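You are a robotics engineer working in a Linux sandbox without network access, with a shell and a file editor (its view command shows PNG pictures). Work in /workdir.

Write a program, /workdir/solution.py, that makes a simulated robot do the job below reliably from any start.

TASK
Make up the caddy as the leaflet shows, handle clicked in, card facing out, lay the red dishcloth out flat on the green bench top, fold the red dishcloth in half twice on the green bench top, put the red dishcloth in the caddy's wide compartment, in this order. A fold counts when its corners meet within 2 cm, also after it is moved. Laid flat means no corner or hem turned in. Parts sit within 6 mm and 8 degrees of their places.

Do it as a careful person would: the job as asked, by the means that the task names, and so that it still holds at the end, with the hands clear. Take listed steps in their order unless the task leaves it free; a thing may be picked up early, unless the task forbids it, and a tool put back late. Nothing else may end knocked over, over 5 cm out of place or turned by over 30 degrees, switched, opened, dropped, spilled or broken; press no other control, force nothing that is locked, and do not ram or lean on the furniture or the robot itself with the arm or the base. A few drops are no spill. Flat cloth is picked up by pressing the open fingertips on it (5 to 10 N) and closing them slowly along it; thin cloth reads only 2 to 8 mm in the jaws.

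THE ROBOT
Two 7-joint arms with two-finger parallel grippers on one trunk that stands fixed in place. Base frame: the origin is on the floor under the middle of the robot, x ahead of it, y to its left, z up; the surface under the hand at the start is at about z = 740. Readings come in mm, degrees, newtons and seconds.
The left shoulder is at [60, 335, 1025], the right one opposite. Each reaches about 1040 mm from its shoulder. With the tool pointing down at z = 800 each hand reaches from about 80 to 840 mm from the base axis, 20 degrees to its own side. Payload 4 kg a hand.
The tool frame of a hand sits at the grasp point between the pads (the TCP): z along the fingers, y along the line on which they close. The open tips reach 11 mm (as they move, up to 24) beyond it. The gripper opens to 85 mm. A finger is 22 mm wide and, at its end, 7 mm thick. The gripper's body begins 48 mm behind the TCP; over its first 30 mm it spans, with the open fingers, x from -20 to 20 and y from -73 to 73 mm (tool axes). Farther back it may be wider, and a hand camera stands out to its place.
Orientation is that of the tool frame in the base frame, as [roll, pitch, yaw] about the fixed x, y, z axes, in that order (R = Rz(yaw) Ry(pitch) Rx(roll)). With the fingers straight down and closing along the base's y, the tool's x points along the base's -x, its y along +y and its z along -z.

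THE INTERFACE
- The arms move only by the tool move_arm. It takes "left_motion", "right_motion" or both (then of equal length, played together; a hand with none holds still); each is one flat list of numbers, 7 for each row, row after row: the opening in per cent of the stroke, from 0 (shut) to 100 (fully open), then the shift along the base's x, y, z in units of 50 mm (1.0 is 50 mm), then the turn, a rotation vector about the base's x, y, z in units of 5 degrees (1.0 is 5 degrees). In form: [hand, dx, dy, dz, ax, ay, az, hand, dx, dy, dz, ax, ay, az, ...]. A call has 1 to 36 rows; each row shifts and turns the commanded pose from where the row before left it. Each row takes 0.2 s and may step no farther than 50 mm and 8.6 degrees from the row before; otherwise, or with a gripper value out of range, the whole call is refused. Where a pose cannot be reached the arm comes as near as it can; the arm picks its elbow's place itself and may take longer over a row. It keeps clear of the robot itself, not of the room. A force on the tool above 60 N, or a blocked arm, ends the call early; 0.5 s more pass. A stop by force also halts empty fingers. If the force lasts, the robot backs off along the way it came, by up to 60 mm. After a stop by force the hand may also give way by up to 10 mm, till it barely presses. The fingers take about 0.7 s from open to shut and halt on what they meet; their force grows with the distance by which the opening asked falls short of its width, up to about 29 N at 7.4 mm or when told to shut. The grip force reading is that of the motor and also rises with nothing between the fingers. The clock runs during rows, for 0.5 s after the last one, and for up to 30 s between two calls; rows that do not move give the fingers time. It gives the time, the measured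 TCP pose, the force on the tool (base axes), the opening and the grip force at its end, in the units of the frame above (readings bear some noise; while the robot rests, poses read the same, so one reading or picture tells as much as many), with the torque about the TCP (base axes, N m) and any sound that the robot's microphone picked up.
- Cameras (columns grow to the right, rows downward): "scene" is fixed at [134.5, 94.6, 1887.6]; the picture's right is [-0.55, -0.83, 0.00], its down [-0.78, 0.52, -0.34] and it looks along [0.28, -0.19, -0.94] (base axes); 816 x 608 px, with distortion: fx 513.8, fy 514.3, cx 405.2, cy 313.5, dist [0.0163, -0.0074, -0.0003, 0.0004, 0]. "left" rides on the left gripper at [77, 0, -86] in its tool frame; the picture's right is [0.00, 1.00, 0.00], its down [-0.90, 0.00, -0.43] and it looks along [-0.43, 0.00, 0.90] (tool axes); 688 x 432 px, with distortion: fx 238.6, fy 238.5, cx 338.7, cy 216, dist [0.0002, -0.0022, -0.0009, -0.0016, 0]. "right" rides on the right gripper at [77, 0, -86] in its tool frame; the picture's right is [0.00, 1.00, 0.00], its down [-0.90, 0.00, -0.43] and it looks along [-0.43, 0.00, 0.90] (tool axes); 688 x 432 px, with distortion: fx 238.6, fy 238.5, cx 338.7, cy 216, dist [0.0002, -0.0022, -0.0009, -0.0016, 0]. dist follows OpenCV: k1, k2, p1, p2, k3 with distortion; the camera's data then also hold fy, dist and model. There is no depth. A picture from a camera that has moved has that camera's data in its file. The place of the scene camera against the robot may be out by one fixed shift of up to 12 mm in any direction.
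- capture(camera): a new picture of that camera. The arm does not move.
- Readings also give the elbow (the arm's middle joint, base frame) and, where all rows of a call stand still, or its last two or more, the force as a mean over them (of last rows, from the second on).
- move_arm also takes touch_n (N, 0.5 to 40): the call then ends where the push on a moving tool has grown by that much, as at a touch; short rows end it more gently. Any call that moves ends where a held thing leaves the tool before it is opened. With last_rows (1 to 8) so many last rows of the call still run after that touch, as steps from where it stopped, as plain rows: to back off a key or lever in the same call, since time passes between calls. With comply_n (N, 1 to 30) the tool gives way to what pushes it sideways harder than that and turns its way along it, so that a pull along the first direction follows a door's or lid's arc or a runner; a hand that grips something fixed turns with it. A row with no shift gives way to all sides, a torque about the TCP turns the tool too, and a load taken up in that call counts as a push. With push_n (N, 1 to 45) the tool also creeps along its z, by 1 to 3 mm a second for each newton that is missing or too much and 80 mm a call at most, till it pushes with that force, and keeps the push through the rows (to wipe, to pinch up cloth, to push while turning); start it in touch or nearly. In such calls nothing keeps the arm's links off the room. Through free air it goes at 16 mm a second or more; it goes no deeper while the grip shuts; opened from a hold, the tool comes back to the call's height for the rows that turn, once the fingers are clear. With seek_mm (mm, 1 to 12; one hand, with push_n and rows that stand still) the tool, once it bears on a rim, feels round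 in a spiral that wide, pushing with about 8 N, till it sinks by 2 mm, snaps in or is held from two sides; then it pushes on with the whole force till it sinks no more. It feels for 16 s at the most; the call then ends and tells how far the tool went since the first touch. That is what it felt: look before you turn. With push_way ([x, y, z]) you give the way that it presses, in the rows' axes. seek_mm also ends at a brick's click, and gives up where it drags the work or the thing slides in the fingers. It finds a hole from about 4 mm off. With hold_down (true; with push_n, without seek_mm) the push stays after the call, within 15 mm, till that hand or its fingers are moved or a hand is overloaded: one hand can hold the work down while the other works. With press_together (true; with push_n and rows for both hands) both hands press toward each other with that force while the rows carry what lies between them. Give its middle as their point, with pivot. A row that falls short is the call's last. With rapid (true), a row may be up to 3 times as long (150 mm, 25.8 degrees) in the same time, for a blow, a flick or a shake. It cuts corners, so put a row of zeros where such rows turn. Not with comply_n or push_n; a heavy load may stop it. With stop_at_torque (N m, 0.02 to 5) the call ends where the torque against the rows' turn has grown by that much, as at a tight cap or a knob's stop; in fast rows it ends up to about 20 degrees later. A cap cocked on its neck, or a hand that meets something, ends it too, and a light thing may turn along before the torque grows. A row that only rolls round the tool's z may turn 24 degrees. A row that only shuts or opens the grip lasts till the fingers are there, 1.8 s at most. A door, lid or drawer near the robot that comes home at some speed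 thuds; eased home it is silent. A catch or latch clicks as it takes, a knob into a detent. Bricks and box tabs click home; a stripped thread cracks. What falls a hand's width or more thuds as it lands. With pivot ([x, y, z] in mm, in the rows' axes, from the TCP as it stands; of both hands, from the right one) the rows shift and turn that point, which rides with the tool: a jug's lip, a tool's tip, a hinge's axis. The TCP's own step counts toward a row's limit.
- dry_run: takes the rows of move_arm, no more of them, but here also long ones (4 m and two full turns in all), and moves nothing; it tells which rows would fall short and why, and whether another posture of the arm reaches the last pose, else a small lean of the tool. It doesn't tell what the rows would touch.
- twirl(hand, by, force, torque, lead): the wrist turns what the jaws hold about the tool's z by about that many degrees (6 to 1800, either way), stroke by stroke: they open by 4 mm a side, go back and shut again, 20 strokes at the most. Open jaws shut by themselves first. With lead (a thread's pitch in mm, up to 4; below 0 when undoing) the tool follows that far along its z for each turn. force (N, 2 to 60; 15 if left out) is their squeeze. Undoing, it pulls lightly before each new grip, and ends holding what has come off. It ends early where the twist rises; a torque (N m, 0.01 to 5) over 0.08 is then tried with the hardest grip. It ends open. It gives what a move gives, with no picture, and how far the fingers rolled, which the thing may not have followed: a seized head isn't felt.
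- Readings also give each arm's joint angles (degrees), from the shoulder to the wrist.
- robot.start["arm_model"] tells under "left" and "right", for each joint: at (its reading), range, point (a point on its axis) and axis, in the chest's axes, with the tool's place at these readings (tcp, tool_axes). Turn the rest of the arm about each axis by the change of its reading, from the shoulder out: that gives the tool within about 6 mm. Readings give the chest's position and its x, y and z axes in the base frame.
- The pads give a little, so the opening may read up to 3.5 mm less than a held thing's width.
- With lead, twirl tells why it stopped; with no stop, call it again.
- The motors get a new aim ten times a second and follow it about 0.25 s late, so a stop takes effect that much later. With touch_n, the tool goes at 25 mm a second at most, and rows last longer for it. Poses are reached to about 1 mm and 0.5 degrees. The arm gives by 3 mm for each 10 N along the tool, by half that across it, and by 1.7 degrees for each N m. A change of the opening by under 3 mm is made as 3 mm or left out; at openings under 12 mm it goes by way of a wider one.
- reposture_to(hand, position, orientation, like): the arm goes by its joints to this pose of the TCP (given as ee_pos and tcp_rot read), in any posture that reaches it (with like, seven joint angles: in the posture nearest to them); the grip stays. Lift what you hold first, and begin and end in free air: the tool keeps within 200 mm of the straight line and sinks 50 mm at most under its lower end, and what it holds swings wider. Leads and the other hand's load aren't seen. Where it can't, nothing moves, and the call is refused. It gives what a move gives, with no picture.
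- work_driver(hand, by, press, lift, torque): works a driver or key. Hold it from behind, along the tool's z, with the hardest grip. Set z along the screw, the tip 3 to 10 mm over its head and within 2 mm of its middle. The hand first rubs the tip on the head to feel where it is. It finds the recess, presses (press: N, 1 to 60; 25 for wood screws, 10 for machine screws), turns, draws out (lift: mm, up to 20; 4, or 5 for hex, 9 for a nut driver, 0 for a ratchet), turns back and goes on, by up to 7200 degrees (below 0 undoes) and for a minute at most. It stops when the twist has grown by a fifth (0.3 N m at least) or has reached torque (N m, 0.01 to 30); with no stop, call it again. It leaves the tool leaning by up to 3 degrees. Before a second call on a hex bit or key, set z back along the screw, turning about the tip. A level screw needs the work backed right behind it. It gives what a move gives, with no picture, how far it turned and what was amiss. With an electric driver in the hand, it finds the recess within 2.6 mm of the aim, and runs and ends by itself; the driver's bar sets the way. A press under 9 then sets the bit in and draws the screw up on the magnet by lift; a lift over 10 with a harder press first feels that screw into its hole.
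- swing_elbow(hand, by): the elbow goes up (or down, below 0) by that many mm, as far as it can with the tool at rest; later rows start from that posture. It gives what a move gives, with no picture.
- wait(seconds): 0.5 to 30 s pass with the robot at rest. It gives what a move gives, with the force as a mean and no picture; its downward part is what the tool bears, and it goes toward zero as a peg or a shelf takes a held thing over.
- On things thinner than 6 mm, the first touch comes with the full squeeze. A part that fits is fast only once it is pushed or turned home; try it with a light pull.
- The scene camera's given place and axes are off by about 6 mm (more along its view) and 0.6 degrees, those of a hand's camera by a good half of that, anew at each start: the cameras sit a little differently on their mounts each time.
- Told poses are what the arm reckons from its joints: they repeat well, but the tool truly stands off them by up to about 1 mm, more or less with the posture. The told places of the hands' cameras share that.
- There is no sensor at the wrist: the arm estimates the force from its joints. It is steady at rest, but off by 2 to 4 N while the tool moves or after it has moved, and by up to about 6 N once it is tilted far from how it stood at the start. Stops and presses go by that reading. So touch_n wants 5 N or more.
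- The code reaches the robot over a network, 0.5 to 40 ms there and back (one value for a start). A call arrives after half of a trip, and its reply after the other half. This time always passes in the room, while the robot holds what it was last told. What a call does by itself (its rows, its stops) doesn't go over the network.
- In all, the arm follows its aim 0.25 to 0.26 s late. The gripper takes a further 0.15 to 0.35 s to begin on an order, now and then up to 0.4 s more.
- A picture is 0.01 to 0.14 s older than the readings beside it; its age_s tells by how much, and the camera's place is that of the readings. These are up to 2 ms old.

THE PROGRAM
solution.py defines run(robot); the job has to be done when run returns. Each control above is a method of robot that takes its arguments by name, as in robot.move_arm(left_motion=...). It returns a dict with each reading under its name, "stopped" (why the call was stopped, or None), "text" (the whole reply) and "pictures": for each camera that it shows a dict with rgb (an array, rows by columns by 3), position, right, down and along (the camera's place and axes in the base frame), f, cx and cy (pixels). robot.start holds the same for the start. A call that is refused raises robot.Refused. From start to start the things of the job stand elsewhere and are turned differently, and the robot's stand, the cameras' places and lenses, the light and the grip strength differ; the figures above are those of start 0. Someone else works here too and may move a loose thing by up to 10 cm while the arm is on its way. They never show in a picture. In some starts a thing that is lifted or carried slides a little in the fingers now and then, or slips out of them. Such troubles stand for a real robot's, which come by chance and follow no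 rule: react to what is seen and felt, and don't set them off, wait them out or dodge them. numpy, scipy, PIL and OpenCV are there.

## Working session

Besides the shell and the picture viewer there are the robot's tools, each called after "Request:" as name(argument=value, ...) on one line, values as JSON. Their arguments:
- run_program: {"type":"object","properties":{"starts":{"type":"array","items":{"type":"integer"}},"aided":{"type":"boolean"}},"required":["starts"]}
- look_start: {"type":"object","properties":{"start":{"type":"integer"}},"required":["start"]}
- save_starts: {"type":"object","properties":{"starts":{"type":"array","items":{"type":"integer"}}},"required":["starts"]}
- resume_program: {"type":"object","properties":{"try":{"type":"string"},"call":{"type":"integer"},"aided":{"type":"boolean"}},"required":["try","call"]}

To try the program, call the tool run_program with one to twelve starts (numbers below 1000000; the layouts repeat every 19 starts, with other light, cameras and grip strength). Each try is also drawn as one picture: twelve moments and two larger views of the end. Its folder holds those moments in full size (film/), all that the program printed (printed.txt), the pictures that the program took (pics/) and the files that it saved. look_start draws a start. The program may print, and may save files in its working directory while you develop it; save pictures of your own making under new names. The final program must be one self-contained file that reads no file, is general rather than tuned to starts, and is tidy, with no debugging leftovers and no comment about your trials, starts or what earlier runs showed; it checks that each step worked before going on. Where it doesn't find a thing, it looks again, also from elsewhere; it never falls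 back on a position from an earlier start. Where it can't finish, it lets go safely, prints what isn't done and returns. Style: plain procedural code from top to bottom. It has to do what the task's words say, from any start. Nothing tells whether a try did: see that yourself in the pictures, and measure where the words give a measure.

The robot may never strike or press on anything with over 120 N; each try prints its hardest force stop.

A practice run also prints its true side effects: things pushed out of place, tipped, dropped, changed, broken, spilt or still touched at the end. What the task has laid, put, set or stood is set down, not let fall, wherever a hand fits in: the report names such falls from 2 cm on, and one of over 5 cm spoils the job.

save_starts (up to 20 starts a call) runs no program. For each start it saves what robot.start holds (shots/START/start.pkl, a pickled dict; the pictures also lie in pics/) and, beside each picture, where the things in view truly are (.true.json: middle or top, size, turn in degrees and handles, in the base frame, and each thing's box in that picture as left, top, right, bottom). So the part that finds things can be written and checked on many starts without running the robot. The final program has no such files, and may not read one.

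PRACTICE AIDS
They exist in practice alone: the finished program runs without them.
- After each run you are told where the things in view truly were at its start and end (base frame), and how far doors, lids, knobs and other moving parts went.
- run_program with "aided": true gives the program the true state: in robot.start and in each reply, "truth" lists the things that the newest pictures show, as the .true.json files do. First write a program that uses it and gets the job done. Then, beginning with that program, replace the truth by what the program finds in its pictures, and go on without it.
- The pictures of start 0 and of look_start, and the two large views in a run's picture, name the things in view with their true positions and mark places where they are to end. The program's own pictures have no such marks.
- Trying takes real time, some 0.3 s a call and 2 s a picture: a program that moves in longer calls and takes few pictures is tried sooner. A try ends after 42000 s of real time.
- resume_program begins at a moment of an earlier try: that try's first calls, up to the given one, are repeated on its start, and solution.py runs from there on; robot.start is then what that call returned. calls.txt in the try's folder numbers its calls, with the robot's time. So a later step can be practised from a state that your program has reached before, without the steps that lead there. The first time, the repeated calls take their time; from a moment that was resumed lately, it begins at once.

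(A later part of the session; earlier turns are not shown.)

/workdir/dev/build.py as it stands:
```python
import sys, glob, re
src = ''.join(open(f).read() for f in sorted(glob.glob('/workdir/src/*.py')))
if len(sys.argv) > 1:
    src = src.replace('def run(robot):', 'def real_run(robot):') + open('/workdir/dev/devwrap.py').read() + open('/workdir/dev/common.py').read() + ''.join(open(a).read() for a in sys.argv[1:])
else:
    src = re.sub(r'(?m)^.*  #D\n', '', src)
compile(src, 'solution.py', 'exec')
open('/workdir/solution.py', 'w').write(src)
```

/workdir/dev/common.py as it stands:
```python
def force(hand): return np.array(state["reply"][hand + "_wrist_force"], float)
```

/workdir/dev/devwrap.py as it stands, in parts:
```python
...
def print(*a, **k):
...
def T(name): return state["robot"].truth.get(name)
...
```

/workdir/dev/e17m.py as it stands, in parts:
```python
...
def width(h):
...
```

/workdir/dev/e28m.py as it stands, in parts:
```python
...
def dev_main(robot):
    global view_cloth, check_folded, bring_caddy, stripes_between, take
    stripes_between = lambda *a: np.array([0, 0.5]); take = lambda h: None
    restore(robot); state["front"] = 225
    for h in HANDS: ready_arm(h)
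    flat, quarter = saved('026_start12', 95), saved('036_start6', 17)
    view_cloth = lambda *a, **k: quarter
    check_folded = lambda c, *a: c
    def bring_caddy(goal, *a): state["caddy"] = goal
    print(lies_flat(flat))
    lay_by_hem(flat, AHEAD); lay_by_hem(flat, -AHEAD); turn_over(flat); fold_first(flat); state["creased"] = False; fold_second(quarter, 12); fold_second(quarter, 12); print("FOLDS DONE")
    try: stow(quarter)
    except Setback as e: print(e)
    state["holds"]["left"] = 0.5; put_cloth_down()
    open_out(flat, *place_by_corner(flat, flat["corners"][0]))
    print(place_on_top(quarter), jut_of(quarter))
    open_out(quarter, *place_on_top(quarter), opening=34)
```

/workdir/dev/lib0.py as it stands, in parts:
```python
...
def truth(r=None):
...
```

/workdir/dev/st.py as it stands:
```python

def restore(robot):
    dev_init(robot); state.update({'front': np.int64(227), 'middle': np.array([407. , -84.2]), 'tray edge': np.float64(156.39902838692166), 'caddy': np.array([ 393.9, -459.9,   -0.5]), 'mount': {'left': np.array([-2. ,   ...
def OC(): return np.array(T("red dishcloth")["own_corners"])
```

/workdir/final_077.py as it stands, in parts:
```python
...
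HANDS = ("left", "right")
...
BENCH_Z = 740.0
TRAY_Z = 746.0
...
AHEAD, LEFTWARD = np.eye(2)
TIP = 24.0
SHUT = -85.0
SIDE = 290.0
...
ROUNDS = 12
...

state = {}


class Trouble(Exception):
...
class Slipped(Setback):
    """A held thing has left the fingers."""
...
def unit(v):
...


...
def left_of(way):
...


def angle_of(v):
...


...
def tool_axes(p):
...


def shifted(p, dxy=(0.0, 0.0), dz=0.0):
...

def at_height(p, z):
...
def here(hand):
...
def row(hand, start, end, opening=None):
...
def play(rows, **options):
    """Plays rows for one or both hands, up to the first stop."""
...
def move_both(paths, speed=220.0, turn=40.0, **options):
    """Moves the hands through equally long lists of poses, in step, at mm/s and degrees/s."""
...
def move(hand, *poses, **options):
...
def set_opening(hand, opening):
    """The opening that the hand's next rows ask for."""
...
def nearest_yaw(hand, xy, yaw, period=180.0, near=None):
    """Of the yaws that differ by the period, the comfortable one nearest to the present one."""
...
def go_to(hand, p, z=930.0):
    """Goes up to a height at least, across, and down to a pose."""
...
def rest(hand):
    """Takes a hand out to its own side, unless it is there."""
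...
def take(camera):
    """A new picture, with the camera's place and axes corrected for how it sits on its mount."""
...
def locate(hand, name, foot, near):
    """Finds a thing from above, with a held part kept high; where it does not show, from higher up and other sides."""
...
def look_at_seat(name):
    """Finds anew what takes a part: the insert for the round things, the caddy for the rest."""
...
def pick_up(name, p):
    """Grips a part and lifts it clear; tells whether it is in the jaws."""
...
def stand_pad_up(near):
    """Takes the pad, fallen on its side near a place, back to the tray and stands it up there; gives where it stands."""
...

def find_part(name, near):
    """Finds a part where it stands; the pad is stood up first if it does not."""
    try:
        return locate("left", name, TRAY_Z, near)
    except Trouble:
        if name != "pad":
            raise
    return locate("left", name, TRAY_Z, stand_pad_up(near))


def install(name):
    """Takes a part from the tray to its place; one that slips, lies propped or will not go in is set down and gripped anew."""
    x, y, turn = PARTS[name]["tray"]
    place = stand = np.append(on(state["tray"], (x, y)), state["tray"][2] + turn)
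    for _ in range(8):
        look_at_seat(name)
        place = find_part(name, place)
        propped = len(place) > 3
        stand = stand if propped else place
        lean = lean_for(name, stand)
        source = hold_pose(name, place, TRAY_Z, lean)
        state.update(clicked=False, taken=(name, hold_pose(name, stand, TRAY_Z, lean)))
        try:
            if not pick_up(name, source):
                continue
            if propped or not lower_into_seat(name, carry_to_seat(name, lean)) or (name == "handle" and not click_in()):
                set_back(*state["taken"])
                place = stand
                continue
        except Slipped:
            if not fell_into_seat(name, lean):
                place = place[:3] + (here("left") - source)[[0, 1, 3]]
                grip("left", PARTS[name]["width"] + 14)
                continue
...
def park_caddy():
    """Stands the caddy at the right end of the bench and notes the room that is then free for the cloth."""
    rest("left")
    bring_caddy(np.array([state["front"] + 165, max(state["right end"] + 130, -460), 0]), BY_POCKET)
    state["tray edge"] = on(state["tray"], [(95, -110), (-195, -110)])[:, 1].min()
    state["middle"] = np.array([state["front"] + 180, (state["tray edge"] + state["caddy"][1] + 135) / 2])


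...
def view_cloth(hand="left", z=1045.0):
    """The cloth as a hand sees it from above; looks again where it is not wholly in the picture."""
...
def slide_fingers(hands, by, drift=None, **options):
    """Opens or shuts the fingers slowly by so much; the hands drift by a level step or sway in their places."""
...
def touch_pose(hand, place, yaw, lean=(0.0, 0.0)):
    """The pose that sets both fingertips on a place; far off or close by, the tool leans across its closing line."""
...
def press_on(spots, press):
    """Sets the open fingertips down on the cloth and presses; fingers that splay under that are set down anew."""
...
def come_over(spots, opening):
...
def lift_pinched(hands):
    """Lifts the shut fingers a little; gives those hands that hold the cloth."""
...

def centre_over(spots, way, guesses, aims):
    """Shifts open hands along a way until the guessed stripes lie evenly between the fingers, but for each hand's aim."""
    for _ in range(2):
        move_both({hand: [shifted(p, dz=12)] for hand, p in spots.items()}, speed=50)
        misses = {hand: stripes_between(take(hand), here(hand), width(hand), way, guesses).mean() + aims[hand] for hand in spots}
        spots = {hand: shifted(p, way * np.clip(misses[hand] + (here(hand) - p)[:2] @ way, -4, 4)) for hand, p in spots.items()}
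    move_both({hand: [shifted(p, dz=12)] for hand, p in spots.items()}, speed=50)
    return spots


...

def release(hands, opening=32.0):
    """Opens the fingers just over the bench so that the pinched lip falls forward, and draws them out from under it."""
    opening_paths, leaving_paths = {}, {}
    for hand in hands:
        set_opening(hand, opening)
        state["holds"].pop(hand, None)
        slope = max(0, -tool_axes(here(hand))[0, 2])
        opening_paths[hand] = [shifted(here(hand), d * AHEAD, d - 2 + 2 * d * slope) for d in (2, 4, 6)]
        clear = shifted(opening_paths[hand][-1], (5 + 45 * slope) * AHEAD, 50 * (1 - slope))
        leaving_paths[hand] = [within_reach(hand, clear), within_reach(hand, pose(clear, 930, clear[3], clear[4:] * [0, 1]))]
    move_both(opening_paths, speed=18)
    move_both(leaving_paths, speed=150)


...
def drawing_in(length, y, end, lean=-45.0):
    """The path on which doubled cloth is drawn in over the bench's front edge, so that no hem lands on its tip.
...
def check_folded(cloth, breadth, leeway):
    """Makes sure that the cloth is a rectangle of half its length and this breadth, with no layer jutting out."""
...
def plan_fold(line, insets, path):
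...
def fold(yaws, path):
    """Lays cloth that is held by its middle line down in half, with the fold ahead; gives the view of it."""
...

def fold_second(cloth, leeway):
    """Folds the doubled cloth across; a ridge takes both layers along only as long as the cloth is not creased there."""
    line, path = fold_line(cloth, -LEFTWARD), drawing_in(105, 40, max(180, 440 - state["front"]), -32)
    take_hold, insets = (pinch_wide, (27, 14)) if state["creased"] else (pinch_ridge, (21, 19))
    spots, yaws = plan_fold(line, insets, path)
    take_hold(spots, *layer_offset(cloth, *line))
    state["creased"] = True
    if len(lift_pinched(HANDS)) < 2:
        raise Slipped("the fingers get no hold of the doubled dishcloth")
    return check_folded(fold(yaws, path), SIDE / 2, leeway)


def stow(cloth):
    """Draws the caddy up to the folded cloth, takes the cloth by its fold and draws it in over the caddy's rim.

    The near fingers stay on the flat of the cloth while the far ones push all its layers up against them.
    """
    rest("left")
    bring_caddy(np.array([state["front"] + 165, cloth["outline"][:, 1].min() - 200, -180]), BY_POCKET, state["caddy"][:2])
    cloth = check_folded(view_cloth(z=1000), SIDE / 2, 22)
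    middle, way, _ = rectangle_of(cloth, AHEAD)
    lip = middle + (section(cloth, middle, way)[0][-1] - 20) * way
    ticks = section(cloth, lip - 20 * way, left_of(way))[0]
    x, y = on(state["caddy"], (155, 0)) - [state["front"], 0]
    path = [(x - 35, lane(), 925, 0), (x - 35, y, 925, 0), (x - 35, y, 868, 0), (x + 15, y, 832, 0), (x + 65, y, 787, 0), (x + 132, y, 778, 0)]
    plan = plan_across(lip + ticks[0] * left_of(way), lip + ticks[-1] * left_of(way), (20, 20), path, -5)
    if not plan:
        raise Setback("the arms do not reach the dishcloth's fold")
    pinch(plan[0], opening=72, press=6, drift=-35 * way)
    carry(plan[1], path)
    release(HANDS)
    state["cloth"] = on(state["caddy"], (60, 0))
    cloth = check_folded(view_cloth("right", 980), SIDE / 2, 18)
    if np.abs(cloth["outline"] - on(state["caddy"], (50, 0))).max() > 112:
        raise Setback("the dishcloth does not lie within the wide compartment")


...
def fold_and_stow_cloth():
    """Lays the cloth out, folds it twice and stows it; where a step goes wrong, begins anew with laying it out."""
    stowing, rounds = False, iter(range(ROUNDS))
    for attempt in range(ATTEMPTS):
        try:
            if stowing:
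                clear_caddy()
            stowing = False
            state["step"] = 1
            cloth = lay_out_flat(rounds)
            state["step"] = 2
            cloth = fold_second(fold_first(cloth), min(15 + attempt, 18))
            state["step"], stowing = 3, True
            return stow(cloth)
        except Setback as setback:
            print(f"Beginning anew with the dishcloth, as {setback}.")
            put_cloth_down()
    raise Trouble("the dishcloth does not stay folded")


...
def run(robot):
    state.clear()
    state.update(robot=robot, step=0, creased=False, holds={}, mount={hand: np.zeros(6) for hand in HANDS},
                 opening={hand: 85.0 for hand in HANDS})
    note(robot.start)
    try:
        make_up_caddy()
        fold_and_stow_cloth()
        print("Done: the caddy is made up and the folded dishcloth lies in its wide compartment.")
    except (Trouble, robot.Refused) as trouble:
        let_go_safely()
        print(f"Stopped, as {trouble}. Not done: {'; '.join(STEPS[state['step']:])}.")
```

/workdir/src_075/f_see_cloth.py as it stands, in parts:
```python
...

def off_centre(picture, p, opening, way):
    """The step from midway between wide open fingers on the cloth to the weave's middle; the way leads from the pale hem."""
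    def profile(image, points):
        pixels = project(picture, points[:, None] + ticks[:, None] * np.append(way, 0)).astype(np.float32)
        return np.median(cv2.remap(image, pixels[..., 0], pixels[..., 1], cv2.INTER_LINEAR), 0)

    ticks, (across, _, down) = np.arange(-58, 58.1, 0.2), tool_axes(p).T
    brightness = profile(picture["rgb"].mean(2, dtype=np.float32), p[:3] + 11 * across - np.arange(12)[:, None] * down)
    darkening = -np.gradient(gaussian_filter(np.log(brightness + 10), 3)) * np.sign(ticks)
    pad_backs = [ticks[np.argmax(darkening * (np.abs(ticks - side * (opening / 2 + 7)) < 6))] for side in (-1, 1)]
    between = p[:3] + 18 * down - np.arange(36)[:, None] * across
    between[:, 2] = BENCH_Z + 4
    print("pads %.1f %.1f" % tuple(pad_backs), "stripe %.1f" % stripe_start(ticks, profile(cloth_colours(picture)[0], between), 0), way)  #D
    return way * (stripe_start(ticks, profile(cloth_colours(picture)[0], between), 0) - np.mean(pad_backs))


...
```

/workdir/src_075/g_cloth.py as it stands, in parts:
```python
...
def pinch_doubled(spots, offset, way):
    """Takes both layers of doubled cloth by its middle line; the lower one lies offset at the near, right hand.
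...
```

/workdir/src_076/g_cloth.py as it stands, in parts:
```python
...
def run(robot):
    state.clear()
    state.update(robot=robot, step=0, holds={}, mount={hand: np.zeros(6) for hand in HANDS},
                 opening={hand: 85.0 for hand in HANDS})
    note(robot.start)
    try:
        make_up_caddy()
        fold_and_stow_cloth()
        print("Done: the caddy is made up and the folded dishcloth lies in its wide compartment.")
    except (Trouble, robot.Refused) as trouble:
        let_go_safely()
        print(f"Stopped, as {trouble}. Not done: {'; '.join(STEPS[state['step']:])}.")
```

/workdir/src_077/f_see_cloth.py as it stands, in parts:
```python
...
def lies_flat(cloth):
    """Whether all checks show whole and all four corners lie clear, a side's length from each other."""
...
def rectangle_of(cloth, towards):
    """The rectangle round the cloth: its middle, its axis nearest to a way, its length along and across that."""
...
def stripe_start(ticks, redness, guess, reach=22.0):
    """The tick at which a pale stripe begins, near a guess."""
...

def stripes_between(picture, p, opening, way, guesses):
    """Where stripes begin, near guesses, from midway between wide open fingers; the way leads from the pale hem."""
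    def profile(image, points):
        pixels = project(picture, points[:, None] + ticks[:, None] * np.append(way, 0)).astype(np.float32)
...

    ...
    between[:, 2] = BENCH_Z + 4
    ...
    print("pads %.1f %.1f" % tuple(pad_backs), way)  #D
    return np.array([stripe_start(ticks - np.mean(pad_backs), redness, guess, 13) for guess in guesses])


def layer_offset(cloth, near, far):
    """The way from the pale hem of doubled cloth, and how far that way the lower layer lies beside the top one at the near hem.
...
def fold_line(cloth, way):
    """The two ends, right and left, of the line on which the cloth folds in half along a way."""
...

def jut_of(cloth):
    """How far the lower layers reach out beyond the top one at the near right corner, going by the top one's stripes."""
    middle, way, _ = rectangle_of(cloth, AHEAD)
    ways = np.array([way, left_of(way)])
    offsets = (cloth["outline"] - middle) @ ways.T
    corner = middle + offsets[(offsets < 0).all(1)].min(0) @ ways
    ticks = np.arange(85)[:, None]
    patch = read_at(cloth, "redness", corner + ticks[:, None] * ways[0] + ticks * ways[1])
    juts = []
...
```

View /workdir/pics/a.png

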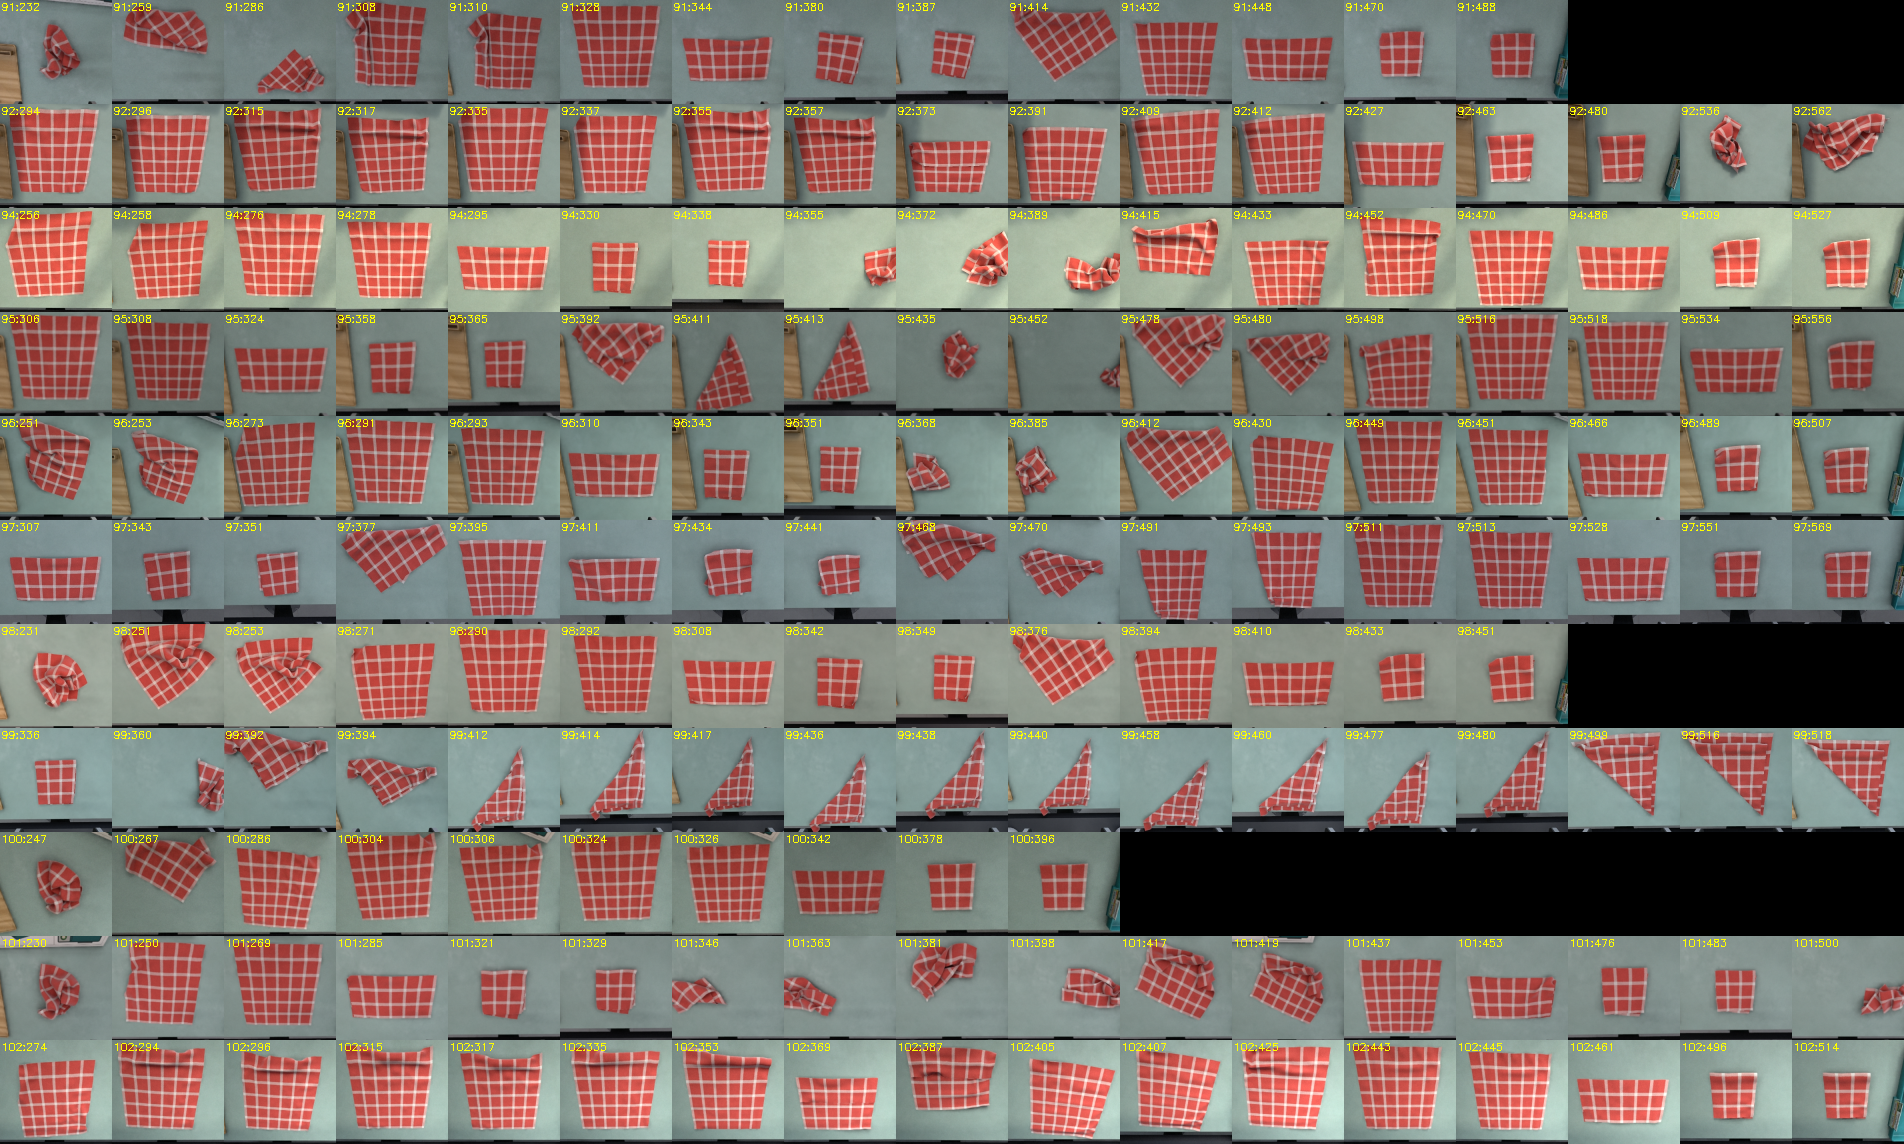

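```bash
cd /workdir; python - <<'E'
import sys; sys.path.insert(0,'/workdir')
from dev.ed import *
cut(G,'def centre_over(','def release(','''def pinch_doubled(spots, way, offset):
    """Rolls both layers of doubled cloth up between wide open fingers that are centred on the weave by sight.

    At the near, right hand the lower layer lies offset along a way, and that hand stands partly towards it.
    """
    aims = {"left": 0, "right": np.clip(0.75 * offset, -3.5, 3.5)}
    come_over(spots, 70)
    for _ in range(2):
        move_both({hand: [shifted(p, dz=12)] for hand, p in spots.items()}, speed=50)
        misses = {hand: off_centre(take(hand), here(hand), width(hand), way) + aims[hand] for hand in HANDS}
        print("centre", [(here(h), width(h), misses[h]) for h in spots], offset)  #D
        spots = {hand: shifted(p, way * np.clip(misses[hand] + (here(hand) - p)[:2] @ way, -4, 4)) for hand, p in spots.items()}
    move_both({hand: [shifted(p, dz=12)] for hand, p in spots.items()}, speed=50)
    press_on(spots, 4)
    slide_fingers(HANDS, SHUT, push_n=6)
    if len(lift_pinched(HANDS)) < 2:
        raise Slipped("the fingers get no hold of the doubled dishcloth")


def smooth_corner(tip, outward, top):
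    """Strokes out to a corner with shut fingers just over the cloth's top and presses it, so that no curl stands up there."""
    place = tip - 13 * outward
    end = at_height(touch_pose("right", place, nearest_yaw("right", place, angle_of(outward) + 90)), top + TIP + 3)
    end[:2] = place - TIP * tool_axes(end)[:2, 2]
    start = shifted(end, -32 * outward, 5)
    set_opening("right", 0)
    go_to("right", shifted(start, dz=25))
    move("right", start, end, speed=50)
    move("right", shifted(end, dz=-10), speed=25, touch_n=8)
    play({"right": [row("right", here("right"), here("right"))] * 4}, push_n=8)
    print("smoothed", here("right"), force("right"))  #D
    move("right", shifted(here("right"), dz=30), speed=80)


''')
cut(G,'def fold_second(','def stow(','''def fold_second(cloth, leeway):
    line, path = fold_line(cloth, -LEFTWARD), drawing_in(105, 40, max(180, 440 - state["front"]), -32)
    spots, yaws = plan_fold(line, (27, 14), path)
    pinch_doubled(spots, *layer_offset(cloth, *line))
    cloth = fold(yaws, path)
    if MORE:  #D
        with suppress(Setback): check_folded(cloth, SIDE / 2, leeway)  #D
        leeway = 30  #D
    corner, ways = open_corner(check_folded(cloth, SIDE / 2, leeway))
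    rest("left")
    smooth_corner(corner, -unit(ways.sum(0)), BENCH_Z + 7)
    if MORE: check_folded(view_cloth("right", 1000), SIDE / 2, 17)  #D
    return cloth


''')
sub(G,'''    rest("left")
    bring_caddy(np.array([state["front"] + 165, cloth''','''    bring_caddy(np.array([state["front"] + 165, cloth''')
sub(G,'state.update(robot=robot, step=0, creased=False, holds={},','state.update(robot=robot, step=0, holds={},')
sub(G,'fold_second(fold_first(cloth), min(15 + attempt, 18))','fold_second(fold_first(cloth), min(11 + attempt, 15))')
sub(G,'check_folded(view_cloth(z=1000), SIDE / 2, 22)','check_folded(view_cloth(z=1000), SIDE / 2, 18)')
sub(G,'check_folded(view_cloth("right", 980), SIDE / 2, 18)','check_folded(view_cloth("right", 980), SIDE / 2, 17)')
cut(F,'def stripes_between(','    def profile','''def off_centre(picture, p, opening, way):
    """How far the weave's middle lies from midway between wide open fingers, along the way from the pale hem."""
''')
sub(F,'''    return np.array([stripe_start(ticks - np.mean(pad_backs), redness, guess, 13) for guess in guesses])''','''    return stripe_start(ticks - np.mean(pad_backs), redness, 0, 13)''')
sub(F,'''def jut_of(cloth):
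    """How far the lower layers reach out beyond the top one at the near right corner, going by the top one's stripes."""
    middle, way, _ = rectangle_of(cloth, AHEAD)
    ways = np.array([way, left_of(way)])
    offsets = (cloth["outline"] - middle) @ ways.T
    corner = middle + offsets[(offsets < 0).all(1)].min(0) @ ways
''','''def open_corner(cloth):
    """The near right corner of folded cloth, where its own corners meet, and the ways of the two sides from there."""
    middle, way, _ = rectangle_of(cloth, AHEAD)
    ways = np.array([way, left_of(way)])
    offsets = (cloth["outline"] - middle) @ ways.T
    return middle + offsets[(offsets < 0).all(1)].min(0) @ ways, ways


def jut_of(cloth):
    """How far the lower layers reach out beyond the top one at the open corner, going by the top one's stripes."""
    corner, ways = open_corner(cloth)
''')
cut(E,'def find_part(','def install(','''def find_part(name, near, missed):
    """Finds a part where it stands; a pad that is not seen standing, or that the grip has missed, is stood up first."""
    if name == "pad":
        if not missed:
            with suppress(Trouble):
                return locate("left", name, TRAY_Z, near)
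        near = stand_pad_up(near)
    return locate("left", name, TRAY_Z, near)


''')
sub(E,'''    for _ in range(8):
        look_at_seat(name)
        place = find_part(name, place)
        propped = len(place) > 3
''','''    missed = False
    for _ in range(8):
        look_at_seat(name)
        place = find_part(name, place, missed)
        propped, missed = len(place) > 3, False
''')
sub(E,'''            if not pick_up(name, source):
                continue
''','''            missed = not pick_up(name, source)
            if missed:
                continue
''')
sub(A,'state = {}\n','state = {}\nMORE = False  #D\n')
sub('/workdir/dev/e28m.py','''bring_caddy, stripes_between, take
    stripes_between = lambda *a: np.array([0, 0.5]); take = lambda h: None''','''bring_caddy, off_centre, take
    off_centre = lambda *a: 0.5; take = lambda h: None''')
E
cat > dev/e43.py <<'E'
ATTEMPTS = 1; ROUNDS = 8; MORE = True
_T0 = _time.time(); _note = note
def note(reply):
    if _time.time() - _T0 > 55 * 60: raise RuntimeError("wall budget")
    return _note(reply)
def dev_main(robot):
    global install, fold_first
    c = robot.truth["teal caddy"]["centre"]
    if np.hypot(c[0] - 468, c[1] + 230) > 3: install = lambda name: None
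    first = fold_first
    def fold_first(cloth):
        oc = np.array(T("red dishcloth")["own_corners"])
        ks = [k for k in range(4) if oc[k, 2] > BENCH_Z + 6.5]
        for k in ks:
            corner = min(cloth["corners"], key=lambda c: np.linalg.norm(c["tip"] - oc[k, :2]))
            print("PAT", k, oc[k], corner["tip"]); rest("left")
            with suppress(Setback): smooth_corner(corner["tip"], -corner["inward"], BENCH_Z + 2)
        if ks: cloth = view_cloth(); print("PATTED", lies_flat(cloth))
        return first(cloth)
    real_run(robot)
E
grep -n '"inward"' src/f_see_cloth.py | head -3; python dev/build.py dev/st.py dev/e17.py dev/e17m.py; timeout 100 python dev/mock.py 10 400 2>&1 | grep -i -c traceback; python dev/build.py dev/st.py dev/e28m.py; timeout 200 python dev/mock.py 10 400 2>&1 | grep -E "FOLDS|Error|smoothed|centre " | cut -c1-200; python dev/build.py dev/e43.py
```

```text
41:    cloth["corners"] = sorted((c for c in corners if c["flaw"] < 13 and in_view(picture, c["tip"] - 10 * c["inward"])),
102:                            "inward": unit(ways[0] + ways[1]), "pale": [hem_a == STRIPE, hem_b == STRIPE]})
111:    return {"tip": tip, "inward": unit(points[np.linalg.norm(points, axis=1) < 70].mean(0))}
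0
[58 103.8] centre [(array([491.8,  44.2, 776. , 174.7, -13.4,   1.2]), np.float64(70.0), 0.5), (array([382.9,  54.2, 776. , 174.7,  13.4,  -1.2]), np.float64(70.0), np.float64(-3.0))] -12.7
[59 104.5] centre [(array([491.7,  43.7, 776. , 174.7, -13.4,   1.2]), np.float64(70.0), 0.5), (array([383.1,  57.2, 776. , 174.7,  13.4,  -1.2]), np.float64(70.0), np.float64(-3.0))] -12.7
[74 135.2] smoothed [367.2  -1.2 765.  314.1  -0.    0. ] [0. 0. 0.]
[79 143.1] centre [(array([491.8,  44.2, 776. , 174.7, -13.4,   1.2]), np.float64(70.0), 0.5), (array([382.9,  54.2, 776. , 174.7,  13.4,  -1.2]), np.float64(70.0), np.float64(-3.0))] -12.7
[80 143.8] centre [(array([491.7,  43.7, 776. , 174.7, -13.4,   1.2]), np.float64(70.0), 0.5), (array([383.1,  57.2, 776. , 174.7,  13.4,  -1.2]), np.float64(70.0), np.float64(-3.0))] -12.7
[95 174.5] smoothed [367.2  -1.2 765.  314.1   0.   -0. ] [0. 0. 0.]
[96 175.4] FOLDS DONE
TypeError: 'NoneType' object is not subscriptable
TypeError: 'NoneType' object is not subscriptable
```

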